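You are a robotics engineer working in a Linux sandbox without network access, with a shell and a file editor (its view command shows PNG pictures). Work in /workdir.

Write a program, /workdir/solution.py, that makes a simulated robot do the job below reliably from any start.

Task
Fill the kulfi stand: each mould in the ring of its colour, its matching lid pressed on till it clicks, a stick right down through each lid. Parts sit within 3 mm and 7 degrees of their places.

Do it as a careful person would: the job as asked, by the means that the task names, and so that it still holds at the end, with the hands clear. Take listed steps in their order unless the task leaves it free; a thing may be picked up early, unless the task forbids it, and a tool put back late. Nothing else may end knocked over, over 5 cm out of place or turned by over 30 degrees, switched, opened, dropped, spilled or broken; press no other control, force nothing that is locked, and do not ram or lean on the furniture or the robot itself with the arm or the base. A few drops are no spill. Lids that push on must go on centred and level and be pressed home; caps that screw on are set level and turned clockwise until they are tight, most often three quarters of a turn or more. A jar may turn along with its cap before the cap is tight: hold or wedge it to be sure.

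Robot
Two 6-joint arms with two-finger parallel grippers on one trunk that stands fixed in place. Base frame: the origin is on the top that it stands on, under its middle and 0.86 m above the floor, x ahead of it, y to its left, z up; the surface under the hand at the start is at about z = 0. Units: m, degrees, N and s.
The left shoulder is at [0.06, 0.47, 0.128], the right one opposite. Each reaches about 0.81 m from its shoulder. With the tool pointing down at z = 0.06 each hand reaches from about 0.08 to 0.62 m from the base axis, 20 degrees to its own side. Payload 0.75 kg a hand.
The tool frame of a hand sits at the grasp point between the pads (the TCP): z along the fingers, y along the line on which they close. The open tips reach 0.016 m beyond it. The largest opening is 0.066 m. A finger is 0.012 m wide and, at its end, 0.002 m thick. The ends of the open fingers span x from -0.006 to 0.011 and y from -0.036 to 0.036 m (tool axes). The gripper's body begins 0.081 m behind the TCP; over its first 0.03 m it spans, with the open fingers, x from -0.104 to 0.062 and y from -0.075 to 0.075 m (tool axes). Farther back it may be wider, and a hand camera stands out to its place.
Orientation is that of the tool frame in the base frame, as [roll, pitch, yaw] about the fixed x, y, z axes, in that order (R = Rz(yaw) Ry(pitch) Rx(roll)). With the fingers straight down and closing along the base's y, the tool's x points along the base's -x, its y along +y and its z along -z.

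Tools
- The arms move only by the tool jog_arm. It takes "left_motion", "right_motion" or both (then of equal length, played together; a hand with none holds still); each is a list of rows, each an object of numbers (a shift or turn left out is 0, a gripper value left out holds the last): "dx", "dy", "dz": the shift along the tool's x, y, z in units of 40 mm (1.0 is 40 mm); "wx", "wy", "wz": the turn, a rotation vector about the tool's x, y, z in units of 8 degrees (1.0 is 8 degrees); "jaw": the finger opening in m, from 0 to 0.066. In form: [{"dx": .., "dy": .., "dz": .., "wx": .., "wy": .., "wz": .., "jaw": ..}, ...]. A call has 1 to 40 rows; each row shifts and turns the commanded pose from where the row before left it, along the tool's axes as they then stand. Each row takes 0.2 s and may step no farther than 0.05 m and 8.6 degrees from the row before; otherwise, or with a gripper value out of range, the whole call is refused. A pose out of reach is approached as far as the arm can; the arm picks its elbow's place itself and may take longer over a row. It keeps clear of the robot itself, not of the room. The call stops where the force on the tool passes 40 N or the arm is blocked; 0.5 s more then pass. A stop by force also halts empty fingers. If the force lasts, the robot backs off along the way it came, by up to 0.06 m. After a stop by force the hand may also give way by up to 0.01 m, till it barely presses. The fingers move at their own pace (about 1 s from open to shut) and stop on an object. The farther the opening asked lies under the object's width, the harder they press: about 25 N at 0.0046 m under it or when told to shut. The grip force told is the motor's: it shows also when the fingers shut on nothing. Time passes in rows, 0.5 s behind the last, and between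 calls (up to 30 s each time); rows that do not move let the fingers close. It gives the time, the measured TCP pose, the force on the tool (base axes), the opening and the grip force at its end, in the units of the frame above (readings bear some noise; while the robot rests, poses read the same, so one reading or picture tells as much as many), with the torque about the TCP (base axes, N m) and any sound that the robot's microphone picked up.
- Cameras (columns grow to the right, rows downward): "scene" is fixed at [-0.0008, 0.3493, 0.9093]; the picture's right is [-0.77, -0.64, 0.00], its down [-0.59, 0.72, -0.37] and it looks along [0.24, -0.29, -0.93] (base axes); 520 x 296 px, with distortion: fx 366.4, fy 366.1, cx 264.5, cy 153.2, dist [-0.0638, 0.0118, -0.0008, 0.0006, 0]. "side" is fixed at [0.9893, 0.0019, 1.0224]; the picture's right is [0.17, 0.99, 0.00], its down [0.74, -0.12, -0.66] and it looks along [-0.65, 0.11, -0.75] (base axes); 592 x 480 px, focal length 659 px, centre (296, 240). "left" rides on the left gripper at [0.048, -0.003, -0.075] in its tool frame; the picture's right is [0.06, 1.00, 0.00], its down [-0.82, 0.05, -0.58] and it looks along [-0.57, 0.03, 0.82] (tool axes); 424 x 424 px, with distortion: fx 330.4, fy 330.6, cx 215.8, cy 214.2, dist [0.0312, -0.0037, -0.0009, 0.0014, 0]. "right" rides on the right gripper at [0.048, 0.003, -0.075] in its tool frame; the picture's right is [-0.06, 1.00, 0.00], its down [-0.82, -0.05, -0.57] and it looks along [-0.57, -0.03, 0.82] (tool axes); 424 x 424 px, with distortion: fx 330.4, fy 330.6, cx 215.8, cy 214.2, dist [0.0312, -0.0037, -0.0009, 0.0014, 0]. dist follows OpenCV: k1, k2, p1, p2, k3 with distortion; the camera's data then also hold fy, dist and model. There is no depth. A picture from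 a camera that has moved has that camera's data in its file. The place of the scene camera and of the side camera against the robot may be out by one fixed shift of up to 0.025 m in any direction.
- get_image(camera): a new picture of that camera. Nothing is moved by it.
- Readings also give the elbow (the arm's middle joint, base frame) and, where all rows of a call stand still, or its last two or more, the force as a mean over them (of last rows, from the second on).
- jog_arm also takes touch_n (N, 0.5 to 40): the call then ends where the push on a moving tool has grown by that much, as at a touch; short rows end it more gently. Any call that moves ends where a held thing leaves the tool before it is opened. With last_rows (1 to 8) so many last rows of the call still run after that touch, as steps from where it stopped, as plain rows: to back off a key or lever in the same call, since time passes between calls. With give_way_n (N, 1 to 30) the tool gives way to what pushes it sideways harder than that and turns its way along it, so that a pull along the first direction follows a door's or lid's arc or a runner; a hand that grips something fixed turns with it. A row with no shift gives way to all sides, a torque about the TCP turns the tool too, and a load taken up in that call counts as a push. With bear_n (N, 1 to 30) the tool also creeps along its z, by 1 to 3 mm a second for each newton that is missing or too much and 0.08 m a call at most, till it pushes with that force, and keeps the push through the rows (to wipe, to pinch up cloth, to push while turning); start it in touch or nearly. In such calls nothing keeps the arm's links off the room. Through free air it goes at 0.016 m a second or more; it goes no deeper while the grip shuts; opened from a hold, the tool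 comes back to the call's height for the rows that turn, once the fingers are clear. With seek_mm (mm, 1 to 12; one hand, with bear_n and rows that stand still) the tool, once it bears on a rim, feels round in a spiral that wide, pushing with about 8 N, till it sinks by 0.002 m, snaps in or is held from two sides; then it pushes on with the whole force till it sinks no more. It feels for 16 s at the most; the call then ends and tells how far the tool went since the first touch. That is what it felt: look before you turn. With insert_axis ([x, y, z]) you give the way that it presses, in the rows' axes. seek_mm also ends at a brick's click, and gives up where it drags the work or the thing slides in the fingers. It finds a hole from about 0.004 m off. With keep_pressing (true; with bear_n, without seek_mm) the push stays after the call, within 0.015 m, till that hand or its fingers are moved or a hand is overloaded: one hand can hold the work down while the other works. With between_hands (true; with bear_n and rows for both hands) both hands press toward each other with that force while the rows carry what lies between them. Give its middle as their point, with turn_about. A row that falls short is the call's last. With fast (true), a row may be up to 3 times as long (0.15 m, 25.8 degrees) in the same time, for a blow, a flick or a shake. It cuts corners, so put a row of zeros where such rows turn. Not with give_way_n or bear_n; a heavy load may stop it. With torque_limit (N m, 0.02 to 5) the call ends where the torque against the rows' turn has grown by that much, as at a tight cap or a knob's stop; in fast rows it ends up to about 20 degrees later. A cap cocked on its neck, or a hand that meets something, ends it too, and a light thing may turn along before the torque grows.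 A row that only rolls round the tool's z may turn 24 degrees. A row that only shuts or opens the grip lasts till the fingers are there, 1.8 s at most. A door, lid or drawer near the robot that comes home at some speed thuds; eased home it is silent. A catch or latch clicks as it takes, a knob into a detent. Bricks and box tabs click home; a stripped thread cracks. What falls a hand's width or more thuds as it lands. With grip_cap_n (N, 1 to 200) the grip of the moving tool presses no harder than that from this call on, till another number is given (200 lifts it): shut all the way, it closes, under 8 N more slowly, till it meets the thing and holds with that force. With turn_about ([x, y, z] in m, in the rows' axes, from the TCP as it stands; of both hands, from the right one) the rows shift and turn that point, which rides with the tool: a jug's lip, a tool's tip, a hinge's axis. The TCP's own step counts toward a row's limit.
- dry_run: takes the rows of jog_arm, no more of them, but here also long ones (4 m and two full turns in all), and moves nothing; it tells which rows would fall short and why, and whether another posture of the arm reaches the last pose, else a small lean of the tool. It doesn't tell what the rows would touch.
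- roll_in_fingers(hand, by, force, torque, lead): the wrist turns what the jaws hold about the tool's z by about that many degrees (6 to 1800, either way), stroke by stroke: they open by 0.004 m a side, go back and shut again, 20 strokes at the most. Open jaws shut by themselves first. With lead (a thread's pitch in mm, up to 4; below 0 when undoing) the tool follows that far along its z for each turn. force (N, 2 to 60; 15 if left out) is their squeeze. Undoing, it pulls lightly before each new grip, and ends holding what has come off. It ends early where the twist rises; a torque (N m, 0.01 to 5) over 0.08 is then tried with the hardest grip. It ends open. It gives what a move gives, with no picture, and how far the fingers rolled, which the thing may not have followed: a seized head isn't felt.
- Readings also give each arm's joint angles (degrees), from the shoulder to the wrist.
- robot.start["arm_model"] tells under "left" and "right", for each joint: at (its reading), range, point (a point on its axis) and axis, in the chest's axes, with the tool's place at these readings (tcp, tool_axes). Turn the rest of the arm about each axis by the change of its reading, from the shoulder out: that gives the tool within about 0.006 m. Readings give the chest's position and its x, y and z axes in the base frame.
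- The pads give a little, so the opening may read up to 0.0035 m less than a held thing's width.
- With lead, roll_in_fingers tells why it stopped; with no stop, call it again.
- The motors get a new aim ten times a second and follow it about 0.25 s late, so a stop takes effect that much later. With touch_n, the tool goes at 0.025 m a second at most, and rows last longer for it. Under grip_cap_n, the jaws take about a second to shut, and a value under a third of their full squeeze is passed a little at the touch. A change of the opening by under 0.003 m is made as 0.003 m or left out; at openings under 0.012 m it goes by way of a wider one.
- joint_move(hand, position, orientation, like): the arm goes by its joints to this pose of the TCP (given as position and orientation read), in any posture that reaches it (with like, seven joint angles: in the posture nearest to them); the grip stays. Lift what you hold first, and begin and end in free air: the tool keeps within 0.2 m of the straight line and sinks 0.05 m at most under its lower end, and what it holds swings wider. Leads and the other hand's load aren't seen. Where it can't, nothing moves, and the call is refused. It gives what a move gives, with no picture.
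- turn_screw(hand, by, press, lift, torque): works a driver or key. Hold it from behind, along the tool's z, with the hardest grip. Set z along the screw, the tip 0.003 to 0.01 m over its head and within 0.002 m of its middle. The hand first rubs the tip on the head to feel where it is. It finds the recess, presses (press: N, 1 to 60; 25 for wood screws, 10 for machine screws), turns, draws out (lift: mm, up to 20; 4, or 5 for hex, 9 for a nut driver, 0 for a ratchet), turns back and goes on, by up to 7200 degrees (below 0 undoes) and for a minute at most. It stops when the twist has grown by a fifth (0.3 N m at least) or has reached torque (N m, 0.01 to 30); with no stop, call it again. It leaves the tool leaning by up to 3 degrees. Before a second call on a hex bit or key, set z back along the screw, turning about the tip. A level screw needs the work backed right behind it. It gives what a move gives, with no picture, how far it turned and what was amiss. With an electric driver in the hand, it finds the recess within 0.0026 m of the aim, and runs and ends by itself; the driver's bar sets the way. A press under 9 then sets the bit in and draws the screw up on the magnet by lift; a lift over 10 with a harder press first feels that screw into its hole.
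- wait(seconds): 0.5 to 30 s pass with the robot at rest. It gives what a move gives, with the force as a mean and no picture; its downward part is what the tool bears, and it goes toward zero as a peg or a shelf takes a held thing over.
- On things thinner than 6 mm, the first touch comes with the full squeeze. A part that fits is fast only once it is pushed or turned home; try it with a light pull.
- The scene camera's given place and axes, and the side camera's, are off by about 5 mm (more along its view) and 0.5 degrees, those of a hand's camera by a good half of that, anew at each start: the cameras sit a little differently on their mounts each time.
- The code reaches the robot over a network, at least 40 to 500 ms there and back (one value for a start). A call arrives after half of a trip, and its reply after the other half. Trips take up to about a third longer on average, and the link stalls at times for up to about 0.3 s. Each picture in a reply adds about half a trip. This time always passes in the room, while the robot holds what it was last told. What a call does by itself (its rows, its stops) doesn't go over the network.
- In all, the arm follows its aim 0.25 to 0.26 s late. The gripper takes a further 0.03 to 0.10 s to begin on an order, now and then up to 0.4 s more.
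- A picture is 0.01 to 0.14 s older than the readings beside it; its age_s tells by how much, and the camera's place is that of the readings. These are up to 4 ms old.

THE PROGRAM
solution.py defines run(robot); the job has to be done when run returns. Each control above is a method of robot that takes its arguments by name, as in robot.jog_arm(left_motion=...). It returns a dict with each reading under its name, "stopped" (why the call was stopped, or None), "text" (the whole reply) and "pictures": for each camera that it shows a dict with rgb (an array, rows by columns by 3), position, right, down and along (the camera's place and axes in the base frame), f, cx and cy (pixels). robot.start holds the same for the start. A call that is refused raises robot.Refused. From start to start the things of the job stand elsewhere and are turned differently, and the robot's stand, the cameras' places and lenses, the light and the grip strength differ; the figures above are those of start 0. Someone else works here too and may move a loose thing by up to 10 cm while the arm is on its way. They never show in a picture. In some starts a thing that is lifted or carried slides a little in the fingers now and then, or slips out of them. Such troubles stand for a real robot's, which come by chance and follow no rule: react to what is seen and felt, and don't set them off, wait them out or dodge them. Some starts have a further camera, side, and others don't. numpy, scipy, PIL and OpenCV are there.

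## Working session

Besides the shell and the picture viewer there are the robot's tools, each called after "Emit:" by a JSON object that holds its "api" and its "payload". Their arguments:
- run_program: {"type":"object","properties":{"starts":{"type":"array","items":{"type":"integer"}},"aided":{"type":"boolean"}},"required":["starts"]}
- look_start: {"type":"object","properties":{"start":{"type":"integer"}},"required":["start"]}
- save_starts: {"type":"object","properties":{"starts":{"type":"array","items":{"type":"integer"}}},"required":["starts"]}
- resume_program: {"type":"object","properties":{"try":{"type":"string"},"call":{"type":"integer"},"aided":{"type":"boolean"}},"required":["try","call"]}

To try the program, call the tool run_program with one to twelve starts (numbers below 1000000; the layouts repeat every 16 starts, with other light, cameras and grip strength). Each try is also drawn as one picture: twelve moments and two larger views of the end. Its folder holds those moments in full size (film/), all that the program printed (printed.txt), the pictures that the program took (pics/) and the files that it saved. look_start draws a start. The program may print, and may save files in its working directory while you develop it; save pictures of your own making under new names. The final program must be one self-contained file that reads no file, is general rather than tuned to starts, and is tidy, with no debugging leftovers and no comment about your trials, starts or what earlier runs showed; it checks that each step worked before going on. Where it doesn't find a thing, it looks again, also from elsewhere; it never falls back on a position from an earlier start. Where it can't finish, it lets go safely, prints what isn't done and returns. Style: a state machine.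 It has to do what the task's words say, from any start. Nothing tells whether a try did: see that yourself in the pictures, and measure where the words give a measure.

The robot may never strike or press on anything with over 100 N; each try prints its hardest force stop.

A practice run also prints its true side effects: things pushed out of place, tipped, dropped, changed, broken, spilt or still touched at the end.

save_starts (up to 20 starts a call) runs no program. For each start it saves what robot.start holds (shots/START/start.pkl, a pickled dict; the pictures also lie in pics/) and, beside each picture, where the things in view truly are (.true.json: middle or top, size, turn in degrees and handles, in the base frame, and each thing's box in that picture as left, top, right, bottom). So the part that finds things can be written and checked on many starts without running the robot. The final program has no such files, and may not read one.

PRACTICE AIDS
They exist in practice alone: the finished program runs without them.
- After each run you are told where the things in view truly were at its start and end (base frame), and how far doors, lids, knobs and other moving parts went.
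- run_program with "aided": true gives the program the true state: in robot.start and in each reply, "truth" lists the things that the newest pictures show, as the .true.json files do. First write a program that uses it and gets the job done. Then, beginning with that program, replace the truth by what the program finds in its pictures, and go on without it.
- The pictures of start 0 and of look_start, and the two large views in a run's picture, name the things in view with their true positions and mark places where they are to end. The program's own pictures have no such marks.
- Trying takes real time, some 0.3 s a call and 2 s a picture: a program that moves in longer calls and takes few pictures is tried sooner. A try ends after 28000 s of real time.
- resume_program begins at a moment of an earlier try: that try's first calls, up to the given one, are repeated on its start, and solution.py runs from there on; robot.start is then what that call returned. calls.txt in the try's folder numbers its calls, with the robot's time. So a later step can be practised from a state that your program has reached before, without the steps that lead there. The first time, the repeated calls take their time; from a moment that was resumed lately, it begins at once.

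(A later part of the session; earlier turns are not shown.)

```bash
cd /workdir; cat src/b_vision.py
```

```text
# --------------------------------------------------------------------------------------- vision

UNKNOWN = 2
BLUR = 0.4      # by how many pixels blur and shading may shift all the edges of a part
NEAR_REACHES, WIDE_REACHES = (8, 5, 3, 2), (12, 8, 5, 3, 2)     # how many pixels away edges are sought, round by round


def disc(radius):
    return cv2.getStructuringElement(cv2.MORPH_ELLIPSE, (2 * radius + 1,) * 2)


def grown(mask, radius):
    return cv2.dilate(mask.astype(np.uint8), disc(radius)) > 0


def draw_hulls(size, hulls):
    image = np.zeros(size, np.uint8)
    for pixels in hulls:
        cv2.fillConvexPoly(image, cv2.convexHull(np.int32(pixels * 8 + 0.5)), 1, shift=3)
    return image > 0


def camera_pose(picture):
    u, _, v = np.linalg.svd(np.column_stack([picture["right"], picture["down"], picture["along"]]))
    return Pose(np.array(picture["position"], float), u @ v)


class View:
    """A picture with the place of its camera, and the pixels that the fingers hide."""

    def __init__(self, picture, camera):
        self.camera = camera
        self.rgb = np.asarray(picture["rgb"], np.float32)
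        self.size = self.rgb.shape[:2]
        self.focal = np.array([picture["f"], picture.get("fy", picture["f"])])
        self.centre = np.array([picture["cx"], picture["cy"]])
        self.distortion = np.array(picture.get("dist", np.zeros(5)), float)
        self.hsv = cv2.cvtColor(cv2.GaussianBlur(self.rgb, (0, 0), 0.7) / 255, cv2.COLOR_RGB2HSV)
        self.hidden = np.zeros(self.size, bool)
        self.joints = None

    def chroma(self, colour):
        """A channel that is high on this colour, and near zero on grey and on the other colours."""
        r, g, b = np.moveaxis(self.rgb, 2, 0)
        measures = {"red": [r - g, r - b], "green": [g - r, g - b], "blue": [b - r, b - (r + g) / 2],
                    "yellow": [r - b, g - b], "wood": [r - b, 1.7 * (g - b), 2 * b - r / 2]}
        return np.maximum(np.min(measures[colour], axis=0), 0)

    def mask(self, colour):
        hue, tolerance, saturation = HUES[colour]
        return ((np.abs(wrap(self.hsv[..., 0] - hue)) < tolerance) & (self.hsv[..., 1] > saturation)
                & (self.hsv[..., 1] * self.hsv[..., 2] > (0.13 if colour == "wood" else 0.05)) & ~self.hidden)

    def project(self, points):
        local = (np.asarray(points) - self.camera.p) @ self.camera.R
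        depth = np.maximum(local[..., 2], 1e-3)
        x, y = local[..., 0] / depth, local[..., 1] / depth
        k1, k2, p1, p2, k3 = self.distortion
        r2 = np.minimum(x * x + y * y, 2.0)
        k = 1 + r2 * (k1 + r2 * (k2 + r2 * k3))
        skew = np.where(r2 < 2.0, 1.0, 0.0)
        bent = [x * k + skew * (2 * p1 * x * y + p2 * (r2 + 2 * x * x)),
                y * k + skew * (p1 * (r2 + 2 * y * y) + 2 * p2 * x * y)]
        return np.clip(np.stack(bent, -1) * self.focal + self.centre, -1e4, 1e4)

    def on_level(self, pixel, z):
        """Where the ray through a pixel meets the height z; None where it looks away."""
        matrix = np.array([[self.focal[0], 0, self.centre[0]], [0, self.focal[1], self.centre[1]], [0, 0, 1]])
        x, y = cv2.undistortPoints(np.array([[pixel]], float), matrix, self.distortion)[0, 0]
        ray = self.camera.R @ [x, y, 1]
        return self.camera.p + ray * (z - self.camera.p[2]) / ray[2] if ray[2] < -0.1 else None

    def sample(self, image, pixels, outside=0.0):
        return map_coordinates(np.asarray(image, np.float32), [pixels[..., 1], pixels[..., 0]], order=1, cval=outside)

    def shows(self, pixels):
        return self.sample(self.hidden, pixels, 1.0) < 0.01

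    def silhouette(self, pieces, grow):
        ahead = [points for points in pieces if ((points - self.camera.p) @ self.camera.R[:, 2]).min() > 0.005]
        return grown(draw_hulls(self.size, [self.project(points) for points in ahead]), grow)

    def cover(self, parts, grow):
        return self.silhouette([piece for part in parts for piece in part.pieces(24)], grow)

    def labels(self, colour, known=()):
        """For each pixel: is it of this colour, is it background, or can nothing be told (UNKNOWN)?"""
        labels = self.mask(colour).astype(np.uint8)
        others = np.any([self.mask(other) for other in COLOURS if other != colour], axis=0) & (labels == 0)
        dark = (self.hsv[..., 2] < 0.13) & (labels == 0)
        labels[others | dark | self.hidden | self.cover(known, 2)] = UNKNOWN
        return labels

    def overlap(self, part, labels):
        """The share of a part that can be judged here, how much of that has its colour, and how much around it."""
        hulls = [self.project(points) for points in part.pieces(16)]
        low, high = np.floor(np.vstack(hulls).min(0)) - 6, np.ceil(np.vstack(hulls).max(0)) + 6
        if np.any(high < 0) or np.any(low > self.size[::-1]) or np.any(high - low > 700):
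            return 0.0, 0.0, 0.0
        patch = cv2.warpAffine(labels, np.column_stack([np.eye(2), -low]), np.int32(high - low).tolist(),
                               flags=cv2.INTER_NEAREST, borderValue=UNKNOWN)
        inside = draw_hulls(patch.shape, [hull - low for hull in hulls])
        within, around = patch[inside], patch[grown(inside, 4) & ~grown(inside, 1)]
        within, around = within[within != UNKNOWN], around[around != UNKNOWN]
        return len(within) / max(inside.sum(), 1), within.sum() / (len(within) + 1), around.sum() / (len(around) + 1)

    def outline(self, part):
        """Points along a part's outline in this picture, and their outward normals."""
        hulls, runs = [], []
        for points in part.pieces():
            pixels = self.project(points)
            order = cv2.convexHull(np.float32(pixels), returnPoints=False)[:, 0]
            order = np.append(order, order[0])
            steps = np.diff(pixels[order], axis=0)
            run = np.append(0, np.cumsum(np.linalg.norm(steps, axis=1) + 1e-9))
            marks = np.linspace(0, run[-1], int(np.clip(run[-1] / 2, 4, 200)), endpoint=False)
            i = np.searchsorted(run, marks, "right") - 1
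            share = ((marks - run[i]) / (run[i + 1] - run[i]))[:, None]
            normals = steps[i][:, ::-1] * [1, -1] / (run[i + 1] - run[i])[:, None]
            runs.append((points[order[i]] * (1 - share) + points[order[i + 1]] * share, normals))
            hulls.append(np.float32(pixels[order]))
        for k, (points, normals) in enumerate(runs):
            for hull in hulls[:k] + hulls[k + 1:]:
                free = [cv2.pointPolygonTest(hull, pixel, True) < -2 for pixel in self.project(points).tolist()]
                points, normals = points[free], normals[free]
            runs[k] = (points, normals)
        return np.vstack([run[0] for run in runs]), np.vstack([run[1] for run in runs])

    def bore(self, lid):
        """Points round the hole in a lid, and their inward normals; none where the hole cannot be made out."""
        rim = Pose(lid.foot, frame_about(lid.axis)).apply(circle(BORE_RADIUS, BORE_TOP, 24))
        pixels = self.project(rim)
        inward = pixels.mean(0) - pixels
        radii = np.linalg.norm(inward, axis=1)
        plain = radii.min() > 3 and angle_between(lid.axis, self.camera.p - lid.foot) < 48
        return (rim, inward / radii[:, None]) if plain else (rim[:0], inward[:0])

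    def worth(self, part, points, normals):
        """How much each of a part's edge points counts. Only a stick's very end tells how far it reaches."""
        onward = self.project(part.foot) - self.project(part.middle)
        end = ((points - part.foot) @ part.axis < POINT_LENGTH + 0.001) & (normals @ onward > 0.8 * np.linalg.norm(onward))
        return np.where(end & (part.kind == "stick"), 12.0, 1.0)

    def edges(self, colour, pixels, normals, reach, shaded=True):
        """Where a colour ends along each normal, to a fraction of a pixel; if `shaded`, its shadows count with it."""
        along = np.arange(-reach - 5, reach + 5.1, 0.5)
        line = pixels[:, None] + normals[:, None] * along[:, None]
        across = (normals[:, ::-1] * [1, -1])[:, None]

        def drops(channel):
            profile = sum(self.sample(channel, line + k * across, np.nan) for k in (-1, 0, 1)) / 3
            return np.nan_to_num(profile[:, :-4] - profile[:, 4:], nan=-1e3)

        chroma, along = self.chroma(colour), along[2:-2]
        drop = drops(chroma)
        purity = drops(chroma / (self.rgb.max(2) + 25)) if shaded else drop
        rough = np.argmax(np.where(np.abs(along) <= reach, purity, -1e4), axis=1)
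        best = np.argmax(np.where(np.abs(along - along[rough, None] + 0.5) <= 1, drop, -1e4), axis=1)
        window = np.clip(best[:, None] + np.arange(-3, 4), 0, len(along) - 1)
        near = np.take_along_axis(drop, window, 1)
        weight = np.clip(near - near[:, 3:4] / 2, 1e-9, None)
        found = pixels + normals * ((weight * along[window]).sum(1) / weight.sum(1))[:, None]
        clear = (near[:, 3] > 7) & (near[:, 3] >= near[:, 2:5].max(1)) & (near.min(1) > -500)
        return found, clear & self.shows(found)


@dataclass
class Fit:
    """A part as measured: the share of its outline that was in view, and of that the share found."""
    part: Part
    seen: float
    quality: float


def fit_part(views, guess, shift, tilt, reaches=NEAR_REACHES, clutter=(), about=None):
    """Move a guessed part till its edges lie on the colour edges of the views.

    `shift` and `tilt` (degrees) tell how far the guess may be out, along and about the axes of the pose `about`.
    `clutter` lists parts that hide this one or merge with it; their pixels are left out.
    """
    about = about or Pose(guess.middle, np.eye(3))
    spread = np.append(np.broadcast_to(shift, 3), np.radians(np.broadcast_to(tilt, 3)))
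    sticks = [part for part in clutter if part.kind == "stick"]
    covers = [{"outline": view.cover(clutter, 3), "bore": view.cover(sticks, 3)} for view in views]

    def motion(x):
        return about @ Pose(x[:3] * spread[:3], from_rotvec(x[3:6] * spread[3:])) @ about.inverse()

    def misses(x, matches):
        moved = motion(x)
        return BLUR * x[6] + np.concatenate([((view.project(moved.apply(points)) - found) * normals).sum(1)
                                             for view, points, found, normals in matches])

    x = np.zeros(7)
    for reach in reaches:
        matches, counts, total, visible = [], [], 0, 0
        part, back = guess.carried(motion(x)), motion(x).inverse()
        for view, cover in zip(views, covers):
            for edge in ("outline", "bore") if part.kind == "lid" else ("outline",):
                points, normals = view.outline(part) if edge == "outline" else view.bore(part)
                pixels, worth = view.project(points), view.worth(part, points, normals)
                shown = view.shows(pixels) & (view.sample(cover[edge], pixels) < 0.01)
                found, clear = view.edges(part.colour, pixels, normals, reach, edge == "outline" and part.kind != "stick")
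                keep = shown & clear
                matches.append((view, back.apply(points[keep]), found[keep], normals[keep]))
                counts, total, visible = np.append(counts, worth[keep]), total + worth.sum(), visible + worth[shown].sum()
        if len(counts) < 10:
            return Fit(guess, visible / max(total, 1), 0.0)
        for _ in range(4):
            error = misses(x, matches)
            slope = np.column_stack([(misses(x + 1e-3 * e, matches) - error) / 1e-3 for e in np.eye(7)])
            weight = 0.3 * counts / (1 + (error / (0.3 * reach)) ** 2)
            x = x - np.linalg.solve(slope.T @ (slope * weight[:, None]) + np.eye(7), slope.T @ (weight * error) + x)
    return Fit(guess.carried(motion(x)), visible / total, float(counts @ (np.abs(misses(x, matches)) < 1.2) / visible))


def level_grid(centre, half, step):
    span = np.arange(-half, half + step / 2, step)
    x, y = np.meshgrid(span, span, indexing="ij")
    return centre + np.stack([x, y, np.zeros_like(x)], -1)


def find_ring(view, colour, centre, half):
    """The middle of the best empty ring of this colour around a place, or None."""
    step = 0.002
    grid = level_grid(np.array([centre[0], centre[1], RING_TOP]), half + 0.04, step)
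    top_down = view.sample(view.mask(colour), view.project(grid))
    radius = np.linalg.norm(level_grid(np.zeros(3), 0.038, step), axis=-1)
    band = (radius > RING_INNER + 0.001) & (radius < RING_OUTER - 0.001)
    hole, around = radius < RING_INNER - 0.005, (radius > RING_OUTER + 0.003) & (radius < 0.038)
    kernel = band / band.sum() - hole / hole.sum() - around / around.sum()
    score = cv2.filter2D(top_down, -1, np.float32(kernel), borderType=cv2.BORDER_CONSTANT)
    best = np.unravel_index(np.argmax(score), score.shape)
    return grid[best] if score[best] > 0.45 else None


@dataclass
class Stand:
    """The stand's middle at ring height, the heading of its row, and each colour's place in the row."""
    centre: np.ndarray
    heading: float
    slots: dict

    @property
    def pose(self):
        return Pose(self.centre, rot_z(np.radians(self.heading)))

    def local(self, colour):
        return np.array([self.slots[colour] * RING_PITCH, 0.0, 0.0])

    def ring(self, colour):
        return Part("ring", colour, self.pose.apply(self.local(colour)), UP)


def find_stand(view):
    """The stand, if the view shows its four rings in a row."""
    rings = [find_ring(view, colour, (0.35, 0.0), 0.65) for colour in COLOURS]
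    if any(ring is None for ring in rings):
        return None
    centre = np.mean(rings, axis=0)
    row = unit(max((a - b for a in rings for b in rings), key=np.linalg.norm))
    places = np.argsort(np.argsort((rings - centre) @ row)) - 1.5
    stand = Stand(centre, heading_of(row), dict(zip(COLOURS, places)))
    even = all(flat_distance(stand.ring(colour).foot, ring) < 0.015 for colour, ring in zip(COLOURS, rings))
    return stand if even else None


def ring_marks(view, stand, colour, reach):
    """Edge points of an empty ring: where they lie on the stand, where in the picture, and their normals."""
    marks = []
    for radius, outward in ((RING_OUTER, 1), (RING_INNER, -1)):
        radial = circle(1.0, 0.0, 40)
        points = stand.local(colour) + radius * radial
        if outward < 0:
            far_wall = ((stand.pose.inverse().apply(view.camera.p) - points) * radial).sum(1) < 0
            points[far_wall, 2] -= RING_DEPTH
        pixels = view.project(stand.pose.apply(points))
        tangents = view.project(stand.pose.apply(points + 1e-4 * np.cross(UP, radial))) - pixels
        normals = -outward * tangents[:, ::-1] * [1, -1] / (np.linalg.norm(tangents, axis=1)[:, None] + 1e-12)
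        found, clear = view.edges(colour, pixels, normals, reach)
        marks.append(np.hstack([points, found, normals])[clear])
    return np.vstack(marks)


def attitudes(kind, colour):
    """The ways in which a loose part can come to rest, each standing on the origin."""
    slope, count = {"mould": (0.09, 12), "stick": (0.055, 24), "lid": (0.0, 0)}[kind]
    axes = [UP] + [unit(toward(360 * k / count) + slope * UP) for k in range(count)]
    parts = [Part(kind, colour, np.zeros(3), axis) for axis in axes]
    return [part.shifted(-part.bottom * UP) for part in parts]


class Search:
    """Finds the loose parts of one colour that agree with all of several views."""

    def __init__(self, views, colour, known, area):
        self.views, self.colour, self.known, self.area = views, colour, list(known), area
        self.labels = [view.labels(colour, known) for view in views]

    def score(self, part):
        seen, filled, spilt = np.transpose([view.overlap(part, own) for view, own in zip(self.views, self.labels)])
        return float(seen @ (filled - 0.7 * spilt) / (seen.sum() + 0.4))

    def blobs(self, view, labels):
        """The middles of the patches that are about as large as a part, or as a stick's knob."""
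        scale = view.focal[0] / (view.camera.p[2] * 1.15)
        least, most, necks = (0.008, 0.035, (0.004, 0.0055)) if self.colour == "wood" else (0.022, 0.085, (0.001,))
        middles = []
        for neck in necks:
            mask = cv2.morphologyEx(np.uint8(labels == 1), cv2.MORPH_OPEN, disc(max(1, round(neck * scale))))
            for contour in cv2.findContours(mask, cv2.RETR_EXTERNAL, cv2.CHAIN_APPROX_SIMPLE)[0]:
                moments = cv2.moments(cv2.convexHull(contour))
                if least < np.sqrt(moments["m00"]) / scale < most:
                    middle = np.array([moments["m10"], moments["m01"]]) / moments["m00"]
                    middles += [] if any(np.linalg.norm(middle - other) < 4 for other in middles) else [middle]
        return middles

    def guesses(self, kind):
        """For each patch in each view, the resting places of such a part that would explain it best."""
        resting = attitudes(kind, self.colour)
        for view, labels in zip(self.views, self.labels):
            for pixel in self.blobs(view, labels):
                rated = []
                for part in resting:
                    mark = part.at({"mould": 0.042, "lid": 0.008, "stick": 0.094}[kind])
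                    for level in (BOARD_TOP - 0.002, RING_TOP):
                        place = view.on_level(pixel, level + mark[2])
                        if place is not None and self.area.holds(place, level):
                            guess = part.shifted(place - mark)
                            guess.sunk = HOLDER_DEPTH * (kind == "stick" and part.tilt < 1)
                            seen, filled, spilt = view.overlap(guess, labels)
                            rated.append((np.sqrt(seen) * (filled - spilt) + (part.tilt < 1), guess))
                yield from (guess for _, guess in sorted(rated, key=lambda pair: -pair[0])[:3])

    def find(self, kinds):
        """The best match among these kinds of part, which is then set aside; None if nothing matches."""
        best, best_merit = None, 0.0
        for kind in kinds:
            tried = []
            for guess in sorted(self.guesses(kind), key=self.score, reverse=True):
                if any(np.linalg.norm(guess.middle - other.middle) < 0.008 and angle_between(guess.axis, other.axis) < 10
                       for other in tried):
                    continue
                tried.append(guess)
                upright = kind == "stick" and guess.tilt < 1
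                fit = fit_part(self.views, guess, (0.008, 0.008, 0.001 if upright else 0.004), 0.7 if upright else 12,
                               WIDE_REACHES, self.known)
                score = self.score(fit.part)
                if min(score, fit.quality) > 0.45 and score + fit.quality > best_merit:
                    best, best_merit = fit.part, score + fit.quality
                if score + fit.quality > (1.25 if kind == "stick" else 1.6) or len(tried) == 6:
                    break
        if best is not None:
            self.known.append(best)
            for view, labels in zip(self.views, self.labels):
                labels[view.cover([best], 3)] = UNKNOWN
        return best
```

```bash
cd /workdir; cat src/c_hand.py
```

```text
# ----------------------------------------------------------------------------------------- hand

OPEN = 0.066
GRIP_POINT, TIP_Z = np.array([0.003, 0.0, 0.005]), 0.0155      # the pads' middle and the fingertips, in the tool frame
PLAY = np.radians([0.13, 0.6, 0.42, 0.1, 0.17, 0.12])  # how far friction holds each joint behind its aim
SAG = np.radians([0.0, 0.72, 0.45, 0.0, 0.0, 0.0])     # how far the arm's weight pulls it off its aim
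STIFFNESS = np.array([100, 250, 260, 40, 100, 40])     # of the joints, in N m per radian


class Setback(Exception):
    """A step did not work out."""


def finger_pieces(gap):
    """Each finger as the corners of a convex body, in the tool frame."""
    corners = [(x, y, TIP_Z) for x in (-0.003, 0.0095) for y in (0.0, 0.003)]
    corners += [(x, y, -0.055) for x in (-0.016, 0.030) for y in (0.0, 0.016)]
    return [(np.array(corners) + [0, gap / 2, 0]) * [1, side, 1] for side in (1, -1)]


class Hand:
    """One arm with its gripper and camera. Poses are true ones, corrected by the calibration."""

    def __init__(self, robot, side):
        self.robot, self.side, self.chain = robot, side, Chain(side)
        self.errors = np.zeros(13)    # joint zeros (6), camera shift (3) and turn (3), height
        self.clicks = 0
        self.take(robot.start)
        self.way = np.zeros(6)        # the direction in which each joint last moved
        self.aimed = self.led(self.joints)
        self.mount = self.chain.forward(self.joints).inverse() @ camera_pose(robot.start["pictures"][side])

    def take(self, reply):
        read = Pose(np.array(reply[f"{self.side}_position"], float),
                    Rotation.from_euler("xyz", reply[f"{self.side}_orientation"], degrees=True).as_matrix())
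        told = np.radians(np.delete(reply[f"{self.side}_joint angles"], 2))
        exact = self.chain.inverse(read, told)
        self.joints = exact if exact is not None and np.abs(exact - told).max() < 0.02 else told
        self.gap = reply[f"{self.side}_finger_gap"]
        self.force = np.array(reply[f"{self.side}_ft_force"], float)
        self.clicks += any(sound in str(reply.get("heard")) for sound in ("snap", "click"))
        self.stopped = reply.get("stopped")

    def pose_at(self, joints):
        return self.chain.forward(joints + self.errors[:6]).shifted(self.errors[12] * UP)

    def camera_at(self, joints):
        return self.pose_at(joints) @ Pose(self.errors[6:9], from_rotvec(self.errors[9:12])) @ self.mount

    def joints_for(self, pose, near=None):
        joints = self.chain.inverse(pose.shifted(-self.errors[12] * UP), near)
        return None if joints is None else joints - self.errors[:6]

    def raised(self, joints, height):
        """This posture lifted: straight up where the arm reaches that, else about the shoulder."""
        pose = self.pose_at(joints)
        lifted = self.joints_for(pose.shifted(height * UP), joints)
        if Chain.allows(lifted) and np.abs(lifted - joints).max() < 0.9:
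            return lifted
        return joints - [0, height / max(flat_distance(pose.p, self.chain.shoulder), 0.3), 0, 0, 0, 0]

    @property
    def pose(self):
        return self.pose_at(self.joints)

    def sees(self, held):
        """Does the camera show the foot of a part that is held like this, clear of the rest of it?"""
        foot, top = self.mount.inverse().apply([held.foot, held.at(held.height)])
        apart = angle_between(foot, top) > {"mould": 13, "lid": 0, "stick": 13}[held.kind]
        return apart and np.abs(foot[:2]).max() < 0.58 * foot[2]

    def look(self):
        """A view from the hand's camera, with the fingers blanked out."""
        picture = self.robot.get_image(camera=self.side)["pictures"][self.side]
        joints = self.chain.inverse(camera_pose(picture) @ self.mount.inverse(), self.joints)
        if joints is not None and np.abs(joints - self.joints).max() < 0.03:
            self.joints = joints
        view = View(picture, self.camera_at(self.joints))
        view.joints = self.joints
        view.hidden = view.silhouette([self.pose.apply(piece) for piece in finger_pieces(self.gap)], 7)
        return view

    def fit_held(self, view, held, clutter):
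        """Find how a part lies in the fingers now. It may have slid, and it may have swung about the pads."""
        pads, best, best_merit = self.pose @ Pose(GRIP_POINT, np.eye(3)), None, 0.6
        for swings in ((0, -4, 4), (-8, 8, -13, 13, -19, 19), (*range(26, 95, 8), *range(-26, -95, -8))):
            for swing in swings:
                guess = held.turned(GRIP_POINT, rot_y(np.radians(swing))).carried(self.pose)
                fit = fit_part([view], guess, (0.0015, 0.0008, 0.002), (1.5, 3, 1.5), (16, 10, 6, 3, 2), clutter, pads)
                merit = fit.quality * min(fit.seen / 0.3, 1) - 0.001 * abs(swing)
                if merit > best_merit:
                    best, best_merit = fit.part.carried(self.pose.inverse()), merit
            if best_merit > 0.92:
                break
        return best

    def rows(self, path, jaw=None):
        """The rows of a call that lead the commanded pose through these joint angles."""
        rows, last = [], self.chain.forward(self.aimed)
        for joints in path:
            start, end = last, self.chain.forward(joints)
            whole = start.inverse() @ end
            count = int(max(np.linalg.norm(whole.p) / 0.048, np.linalg.norm(to_rotvec(whole.R)) / 0.145)) + 1
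            for k in range(1, count + 1):
                pose = start.blend(end, k / count)
                step, last = last.inverse() @ pose, pose
                values = np.append(step.p / 0.04, np.degrees(to_rotvec(step.R)) / 8)
                rows.append(dict(zip(("dx", "dy", "dz", "wx", "wy", "wz"), values.tolist())))
        if jaw is not None:
            rows[0]["jaw"] = float(np.clip(jaw, 0, OPEN))
        return rows

    def follow(self, path, jaw=None, **options):
        """Command these joint angles one after the other."""
        rows = self.rows(path, jaw)
        for first in range(0, len(rows), 40):
            self.take(self.robot.jog_arm(**{f"{self.side}_motion": rows[first:first + 40]}, **options))
            if self.stopped:
                self.aimed = self.joints
                raise Setback(self.stopped)
        self.aimed = path[-1]

    def line_path(self, target, step):
        """Joint angles along a straight line, eased at its ends."""
        origin, path = self.pose, [self.joints]
        turn = np.degrees(np.linalg.norm(to_rotvec(origin.R.T @ target.R)))
        for share in ease(int(1.4 * max(np.linalg.norm(target.p - origin.p) / step, turn / 6)) + 1):
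            path.append(self.joints_for(origin.blend(target, share), path[-1]))
            if path[-1] is None:
                raise Setback("out of reach")
        return path[1:]

    def reaches(self, target):
        """Does the robot's own check allow a short, straight move to this pose?"""
        reply = self.robot.dry_run(**{f"{self.side}_motion": self.rows(self.line_path(target, 0.03))})
        return f"{self.side} hand would fall short" not in reply

    def led(self, joints):
        """The aim that brings the arm to this posture in spite of its friction and weight."""
        reach = flat_distance(backed_off(self.chain.forward(joints), TOOL_LENGTH).p, self.chain.shoulder)
        return joints + (self.way * PLAY - SAG) * [1, reach / 0.35, 1, 1, 1, 1]

    def glide(self, path, jaw=None, **options):
        """Follow a path through free air. The command is never told, so it is learnt from where the arm ends."""
        aims, before = [], self.joints
        for joints in path:
            moves = np.abs(joints - before) > 0.001
            self.way, before = np.where(moves, np.sign(joints - before), self.way), np.where(moves, joints, before)
            aims.append(self.led(joints))
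        self.follow(aims, jaw, **options)
        if np.linalg.norm(self.pose.p - self.pose_at(path[-1]).p) > 0.02:
            self.aimed = self.joints
            raise Setback("the arm fell short")
        self.aimed = self.aimed + 0.35 * (self.joints - path[-1])

    def line(self, target, step=0.03, jaw=None, **options):
        self.glide(self.line_path(target, step), jaw, **options)

    def rise(self, height):
        """Go up, straight as far as the arm reaches that."""
        if Chain.allows(self.joints_for(self.pose.shifted(height * UP), self.joints)):
            self.line(self.pose.shifted(height * UP), 0.012)
        else:
            self.glide(joint_path([self.joints, self.raised(self.joints, height)], 3))

    def settle(self, target, point, tolerance):
        """Come down to a pose; anew, as long as the joints' friction leaves this point of the tool beside its place."""
        for attempt in range(4):
            if attempt:
                self.line(target.shifted(0.006 * UP), 0.01)
            self.line(target, 0.006, touch_n=10)
            if flat_distance(self.pose.apply(point), target.apply(point)) < tolerance:
                return

    def lower(self, target, force):
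        """Go to a pose, unless the tool meets this force on the way. Gives by how much it stayed above."""
        try:
            self.line(target, 0.005, touch_n=force)
        except Setback:
            if not self.stopped or "left the tool" in self.stopped:
                raise
        return self.pose.p[2] - target.p[2]

    def push(self, rest, force):
        """From the joint angles at which the tool touches, push straight down with about this force."""
        height = self.chain.forward(rest).p[2]
        levers = np.array([self.chain.forward(rest + 1e-4 * e).p[2] - height for e in np.eye(6)]) / 1e-4
        self.follow([rest - force * levers / STIFFNESS] * 2)

    def jaws(self, gap, force=None):
        self.follow([self.aimed], gap, **({} if force is None else {"grip_cap_n": force}))

    def let_go(self, gap):
        """Take the load off the tool, so that it stays where it is, and open the fingers."""
        self.way = np.zeros(6)
        self.follow([self.led(self.joints)])
        self.jaws(gap)


def ease(count):
    return (1 - np.cos(np.pi * np.arange(1, count + 1) / count)) / 2


def joint_path(stops, step=6.5):
    """Joint angles along a line through these postures, eased at its ends and at most `step` degrees apart."""
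    legs = np.degrees(np.abs(np.diff(stops, axis=0)) * [1.6, 1.8, 1.4, 1, 1, 1]).max(1)
    run = np.append(0, np.cumsum(legs + 1e-6))
    marks = run[-1] * ease(int(np.pi / 2 * run[-1] / step) + 2)
    return list(np.column_stack([np.interp(marks, run, angles) for angles in np.transpose(stops)]))


class Calibration:
    """Finds the arm's joint zeros, its camera's seat and the stand's place from views of the rings."""

    SPREAD = np.array([0.012, 0.012, 0.012, 0.035, 0.035, 0.035] + [0.003] * 3 + [0.006] * 3
                      + [0.003, 0.05, 0.05, 0.2])

    def __init__(self, hand, stand):
        self.hand, self.stand, self.views = hand, stand, []
        self.first = np.append(stand.centre[:2], np.radians(stand.heading))
        self.x = np.zeros(16)

    def adopt(self, x):
        self.hand.errors = x[:13] * self.SPREAD[:13]
        x0, y0, heading = self.first + x[13:] * self.SPREAD[13:]
        self.stand.centre, self.stand.heading = np.array([x0, y0, RING_TOP]), np.degrees(heading)
        for view, _ in self.views:
            view.camera = self.hand.camera_at(view.joints)

    def misses(self, x):
        self.adopt(x)
        return np.concatenate([((view.project(self.stand.pose.apply(m[:, :3])) - m[:, 3:5]) * m[:, 5:]).sum(1)
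                               for view, m in self.views])

    def solve(self, scale):
        self.x = least_squares(lambda x: np.append(self.misses(x) * 0.5, x), self.x, loss="soft_l1", f_scale=scale).x
        self.adopt(self.x)

    def add(self, view):
        """Take one more view into account. Gives whether it showed enough of the rings."""
        found = {colour: find_ring(view, colour, self.stand.ring(colour).foot, 0.03) for colour in COLOURS}
        centres = [np.concatenate([self.stand.local(colour), view.project(place), normal])
                   for colour, place in found.items() if place is not None for normal in np.eye(2)]
        if len(centres) < 4:
            return False
        self.views.append((view, np.array(centres * 10)))
        self.solve(3.0)
        for reach in (6, 3):
            self.views[-1] = (view, np.vstack([ring_marks(view, self.stand, colour, reach) for colour in COLOURS]))
            self.solve(0.5)
        return True

    @property
    def error(self):
        """The usual distance, in pixels, between the rings' edges and where they should lie."""
        return float(np.median(np.abs(self.misses(self.x))))
```

```bash
cd /workdir; cat src/d_plan.py
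```

```text
# ------------------------------------------------------------------------------------- planning

def box_points(*spans):
    """Points on the faces of a box that has these spans along x, y and z."""
    grid = np.stack(np.meshgrid(*[np.linspace(a, b, int((b - a) / 0.016) + 2) for a, b in spans]), -1).reshape(-1, 3)
    return grid[np.any((grid == grid.min(0)) | (grid == grid.max(0)), axis=1)]


def finger_points(gap):
    return np.vstack([piece[:4] + share * (piece[4:] - piece[:4])
                      for piece in finger_pieces(gap) for share in np.linspace(0, 1.35, 12)])


def outside(excess):
    """The signed distance from a body, given by how far a point exceeds each of its bounds."""
    return np.linalg.norm(np.maximum(excess, 0), axis=0) + np.minimum(np.max(excess, axis=0), 0)


HAND_BODY = np.vstack([box_points((-0.035, 0.035), (-0.075, 0.075), (-0.111, -0.081)),     # the fingers' rail
                       box_points((-0.104, 0.062), (-0.03, 0.03), (-0.125, -0.081)),       # bracket and camera
                       box_points((-0.035, 0.035), (-0.035, 0.035), (-0.24, -0.125))])     # wrist
SIGHT = unit([-0.48, 0.0, 0.88])       # in the tool frame: the line from the camera that the fingers leave free
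BACK_OFF, HOVER = 0.07, 0.025


@dataclass(frozen=True)
class Handling:
    """How a kind of part is taken: where along it, how wide and how hard, and what opening shows a hold."""
    heights: tuple      # the first for putting it in place, the others only for moving it to a better spot
    opening: float
    force: float
    hold: tuple
    lift: float

    @property
    def height(self):
        return self.heights[0]


HANDLING = {"mould": Handling((0.066, 0.045, 0.03, 0.018), OPEN, 22, (0.027, 0.046), 0.05),
            "lid": Handling((0.016,), 0.036, 22, (0.010, 0.018), 0.04),
            "stick": Handling((0.096,), 0.036, 22, (0.009, 0.016), 0.055)}


class Area:
    """The work area around the stand. Anything may stand beyond it, so the arm stays inside."""

    def __init__(self, stand):
        across = toward(stand.heading - 90)
        self.pose = Pose(stand.centre * [1, 1, 0], rot_z(np.radians(stand.heading - 90 * np.sign(across[0]))))
        self.far, self.wide = 0.225, 0.38

    def local(self, points):
        return self.pose.inverse().apply(points)

    def holds(self, place, level):
        """Can a part rest there: on the top within reach of the work, or else on the stand?"""
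        x, y, _ = self.local(place)
        if level > BOARD_TOP:
            return abs(x) < STAND_SIZE[1] and abs(y) < STAND_SIZE[0] / 2 + 0.02
        return -0.4 < x < self.far + 0.05 and abs(y) < self.wide + 0.03

    def take_in(self, part):
        x, y, _ = self.local(part.middle)
        self.far, self.wide = max(self.far, x + 0.05), max(self.wide, abs(y) + 0.1)


class Planner:
    """Chooses poses and paths that the arm reaches with ease and that keep clear of all that is known."""

    def __init__(self, hand, area, parts, failed_grips=()):
        self.hand, self.area, self.failed_grips = hand, area, failed_grips
        shoulder = hand.chain.shoulder * [1, 1, 0]
        cones = [(shoulder, UP, 0.016, 0.11, 0.11), (shoulder, UP, 0.17, 0.07, 0.07),
                 (shoulder - [0.12, 0, 0], UP, 0.07, 0.07, 0.07),
                 (np.zeros(3), UP, 0.07, 0.055, 0.04), (np.zeros(3), unit([-0.25, 0, 1]), 0.9, 0.03, 0.03)]
        for part in parts:
            for piece in SHAPES[part.kind]:
                radii, heights = np.transpose(piece)
                ends = radii if len(piece) == 2 else [radii.max()] * 2
                cones.append((part.at(heights[0]), part.axis, heights[-1] - heights[0], *ends))
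        self.cones = [np.array(column) for column in zip(*cones)]

    def room(self, points):
        """How far the nearest of these points is from the robot's base and mast, the things and the area's bounds."""
        foot, axis, length, low, high = self.cones
        along = points @ axis.T - (foot * axis).sum(1)
        apart = (points ** 2).sum(1)[:, None] - 2 * points @ foot.T + (foot ** 2).sum(1) - along ** 2
        radial = np.sqrt(np.maximum(apart, 0)) - low - (high - low) * np.clip(along / length, 0, 1)
        x, y, z = self.area.local(points).T
        stand = [np.abs(x) - STAND_SIZE[1] / 2, np.abs(y) - STAND_SIZE[0] / 2, z - RING_TOP]
        return min(outside([radial, np.maximum(-along, along - length)]).min(), outside(stand).min(),
                   self.area.far - x.max(), self.area.wide - np.abs(y).max())

    def slack(self, joints, gap, held=None, free=False):
        """The room that the arm has in this posture; in `free` flight the fingers also keep off the top."""
        pose, chain = self.hand.pose_at(joints), self.hand.chain
        body, fingers = pose.apply(HAND_BODY), pose.apply(finger_points(gap))
        if held is not None:
            fingers = np.vstack([fingers, *held.carried(pose).pieces(10)])
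        upper = chain.elbow(joints) - chain.shoulder
        ahead = np.vstack([body[HAND_BODY[:, 2] > -0.13], fingers]) - chain.shoulder
        off_arm = np.linalg.norm(ahead - np.clip(ahead @ upper / (upper @ upper), 0, 1)[:, None] * upper, axis=1).min()
        off_base = np.linalg.norm(backed_off(pose, 0.06).p - chain.shoulder + 0.078 * UP)
        return min(self.room(body) - 0.006, body[:, 2].min() - BOARD_TOP - 0.006, off_arm - 0.05, off_base - 0.175,
                   self.room(fingers) + 0.003, fingers[:, 2].min() - BOARD_TOP if free else 1.0)

    def strain(self, poses, gap, held=None, free=False):
        """How awkward a run of poses is for the arm; infinite where it cannot take them."""
        postures = [self.hand.joints_for(pose) for pose in poses]
        if not all(Chain.allows(q) and abs(q[4]) > 0.2 and q[4] * postures[0][4] > 0 for q in postures):
            return np.inf
        _, lift, elbow, roll, pitch, twist = np.degrees(postures).T
        cramp = np.maximum([-30 - lift, 45 - elbow, elbow - 150, 35 - np.abs(pitch)], 0)
        cost = (((cramp / 18) ** 2).sum(0) + (roll / 70) ** 2 + (twist / 250) ** 2).max()
        slack = min(self.slack(joints, gap, held, free) for joints in postures)
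        outreach = max(self.area.local(pose.apply(HAND_BODY))[:, 0].max() for pose in poses) - self.area.far + 0.055
        return np.inf if slack < 0.004 else cost + 4 * max(1 - slack / 0.025, 0) ** 2 + (max(outreach, 0) / 0.013) ** 2

    def grips(self, part, lean, height=None):
        """Poses that take a part with the fingers at this angle to its axis, the easiest first."""
        handling, found = HANDLING[part.kind], []
        for turn in range(0, 360, 15):
            grip = grip_pose(part, frame_about(part.axis) @ aim(turn, lean), height or handling.height)
            if grip is not None:
                poses = [grip, backed_off(grip), grip.shifted(handling.lift * UP)]
                failures = sum(np.linalg.norm(other.p - grip.p) < 0.015 and np.trace(other.R.T @ grip.R) > 2.92
                               for other in self.failed_grips)
                found.append((self.strain(poses, handling.opening) + (grip.R[2, 1] / 0.3) ** 2 + 6 * failures, grip))
        return sorted((pair for pair in found if pair[0] < np.inf), key=lambda pair: pair[0])

    def release(self, held, goal, rise):
        """The easiest pose that sets a held part down as `goal`, coming from `rise` above, and its cost."""
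        upright = turn_onto(held.axis, UP)
        poses = [pose_for(held, goal, frame_about(goal.axis) @ rot_z(np.radians(turn)) @ upright)
                 for turn in range(0, 360, 15)]
        costs = [self.strain([pose, pose.shifted(rise * UP), backed_off(pose, 0.04)], HANDLING[held.kind].opening)
                 + (pose.R[2, 1] / 0.3) ** 2 if pose.R[2, 2] < 0.05 else np.inf for pose in poses]
        return min(costs), poses[int(np.argmin(costs))]

    def transfer(self, part, goal, rise, leans=range(-100, 101, 5)):
        """The grip that best serves to bring a part to its seat, with its cost; no grip if there is none."""
        best = (np.inf, None)
        for lean in sorted(leans, key=abs):
            cost = (lean / 40) ** 2
            if cost > best[0]:
                break
            for strain, grip in self.grips(part, lean)[:1]:
                held = part.carried(grip.inverse())
                blind = goal.sunk > 0 and not self.hand.sees(held)
                cost += strain + self.release(held, goal, rise)[0] + blind * (20 if part.kind == "stick" else 8)
                best = min(best, (cost, grip), key=lambda pair: pair[0])
        return best

    def errand(self, part, seat, rise):
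        """A grip for a part; and, where no grip serves its seat well, a spot to lay it down on for a second grip."""
        cost, grip = self.transfer(part, seat, rise)
        if cost > (10 if part.kind == "mould" else 16):
            firsts = [(strain + 40 * abs(height - HANDLING[part.kind].height), first)
                      for height in HANDLING[part.kind].heights for lean in range(-130, 131, 10)
                      for strain, first in self.grips(part, lean, height)[:1]]
            spots = [(self.transfer(spot, seat, rise, (0, -35, 35, -55, 55, -65, 65))[0], spot)
                     for spot in self.spots(part) if (spot.tilt > 45) == (part.tilt > 45 and part.kind != "lid")
                     and (spot.tilt > 45 or part.kind != "stick")]
            for strain, first in sorted(firsts, key=lambda pair: pair[0])[:4]:
                for onward, spot in sorted(spots, key=lambda pair: pair[0]):
                    if max(strain, onward, self.release(part.carried(first.inverse()), spot, HOVER)[0]) < min(cost, 30):
                        return first, spot
        if grip is None:
            raise Setback(f"the {part.name} cannot be reached")
        return grip, None

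    def spots(self, part):
        """The ways in which a part can be left just over the roomiest places on the board."""
        places = [self.area.pose.apply([x, y, BOARD_TOP + 0.0015])
                  for x in (-0.095, 0.095) for y in np.arange(-0.15, 0.2, 0.05)]
        places.sort(key=lambda place: 0.05 * place[0] - min(self.room(place[None] + 0.02 * UP), 0.06))
        ways = attitudes(part.kind, part.colour)[::2 if part.kind == "stick" else 1]
        spots = [way.shifted(place - way.middle * [1, 1, 0]) for place in places[:3] for way in ways]
        return [spot for spot in spots if self.room(np.vstack(spot.pieces(10))) > 0.01]

    def refuge(self, held):
        """The spot on which a held part is most easily left. A stick is stood on its point only as a last resort."""
        def cost(spot):
            return self.release(held, spot, HOVER)[0] + (1 if spot.tilt > 45 else 30 * (spot.kind == "stick"))

        spot = min(self.spots(held), key=cost, default=None)
        if spot is None or cost(spot) == np.inf:
            raise Setback(f"there is no place to leave the {held.name}")
        return spot

    def viewpoint(self, point, distance, heading, slant, held=None):
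        """A pose from which the camera sees a point, looking about this way and this far off the vertical."""
        best = (np.inf, None)
        options = [((swing / 35) ** 2 + (tip / 14) ** 2 + ((scale - 1) / 0.15) ** 2, swing, tip, scale)
                   for swing in range(-180, 180, 15) for tip in range(-20, 31, 10) for scale in (0.85, 1, 1.2)]
        for cost, swing, tip, scale in sorted(options):
            if cost > best[0]:
                break
            R = aim(heading + swing, slant + tip - angle_between(SIGHT, UP))
            pose = Pose(point - R @ (self.hand.mount.p + scale * distance * SIGHT), R)
            best = min(best, (cost + self.strain([pose], OPEN, held, free=True), pose), key=lambda pair: pair[0])
        return best[1]

    def route(self, target, gap, held=None):
        """The lowest path to a pose that has as much room as its two ends allow."""
        start, end = self.hand.joints, self.hand.joints_for(target)
        if end is None:
            raise Setback("out of reach")
        wanted = min(0.022, *(self.slack(joints, gap, held, free=True) - 0.002 for joints in (start, end)))
        best = (-np.inf, None)
        for height in (0.0, 0.03, 0.06, 0.1, 0.15, 0.2):
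            top = max(self.hand.pose.p[2], target.p[2]) + height - 0.03
            stops = [self.hand.raised(joints, max(top - self.hand.pose_at(joints).p[2], height / 2)) for joints in (start, end)]
            path = joint_path([start, *stops, end] if height else [start, end])
            slack = min(self.slack(joints, gap, held, free=True) for joints in path)
            best = max(best, (slack, path), key=lambda pair: pair[0])
            if slack >= wanted:
                break
        if best[0] < min(wanted, 0.003):
            raise Setback("no free way")
        return best[1]


def backed_off(pose, distance=BACK_OFF):
    return pose.shifted(-distance * pose.R[:, 2])


def pose_for(held, goal, R):
    """The tool pose, turned as nearly like R as may be, that puts a held part where `goal` is."""
    R = turn_onto(R @ held.axis, goal.axis) @ R
    return Pose(goal.foot - R @ held.foot, R)


def grip_pose(part, R, height):
    """The pose with this rotation that takes a part at this height, the fingertips just clear of what is under them."""
    if R[2, 2] > -0.5:
        return None
    height -= 0.006 * (part.kind == "mould") * np.linalg.norm(np.cross(R[:, 2], part.axis))
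    pose = Pose(part.at(height) - R @ GRIP_POINT, R)
    tips = pose.apply(np.vstack([piece[:4] for piece in finger_pieces(HANDLING[part.kind].opening)]))
    if part.kind == "lid":
        over_disc = ((tips - part.at(LID_DISC)) @ part.axis).min()
        return pose.shifted((0.001 - over_disc) * part.axis) if R[:, 2] @ part.axis < -0.41 else None
    lift = max(part.bottom + 0.002 - tips[:, 2].min(), 0.0) if part.tilt > 45 else 0.0
    return pose.shifted(lift * UP) if lift < 0.008 else None
```

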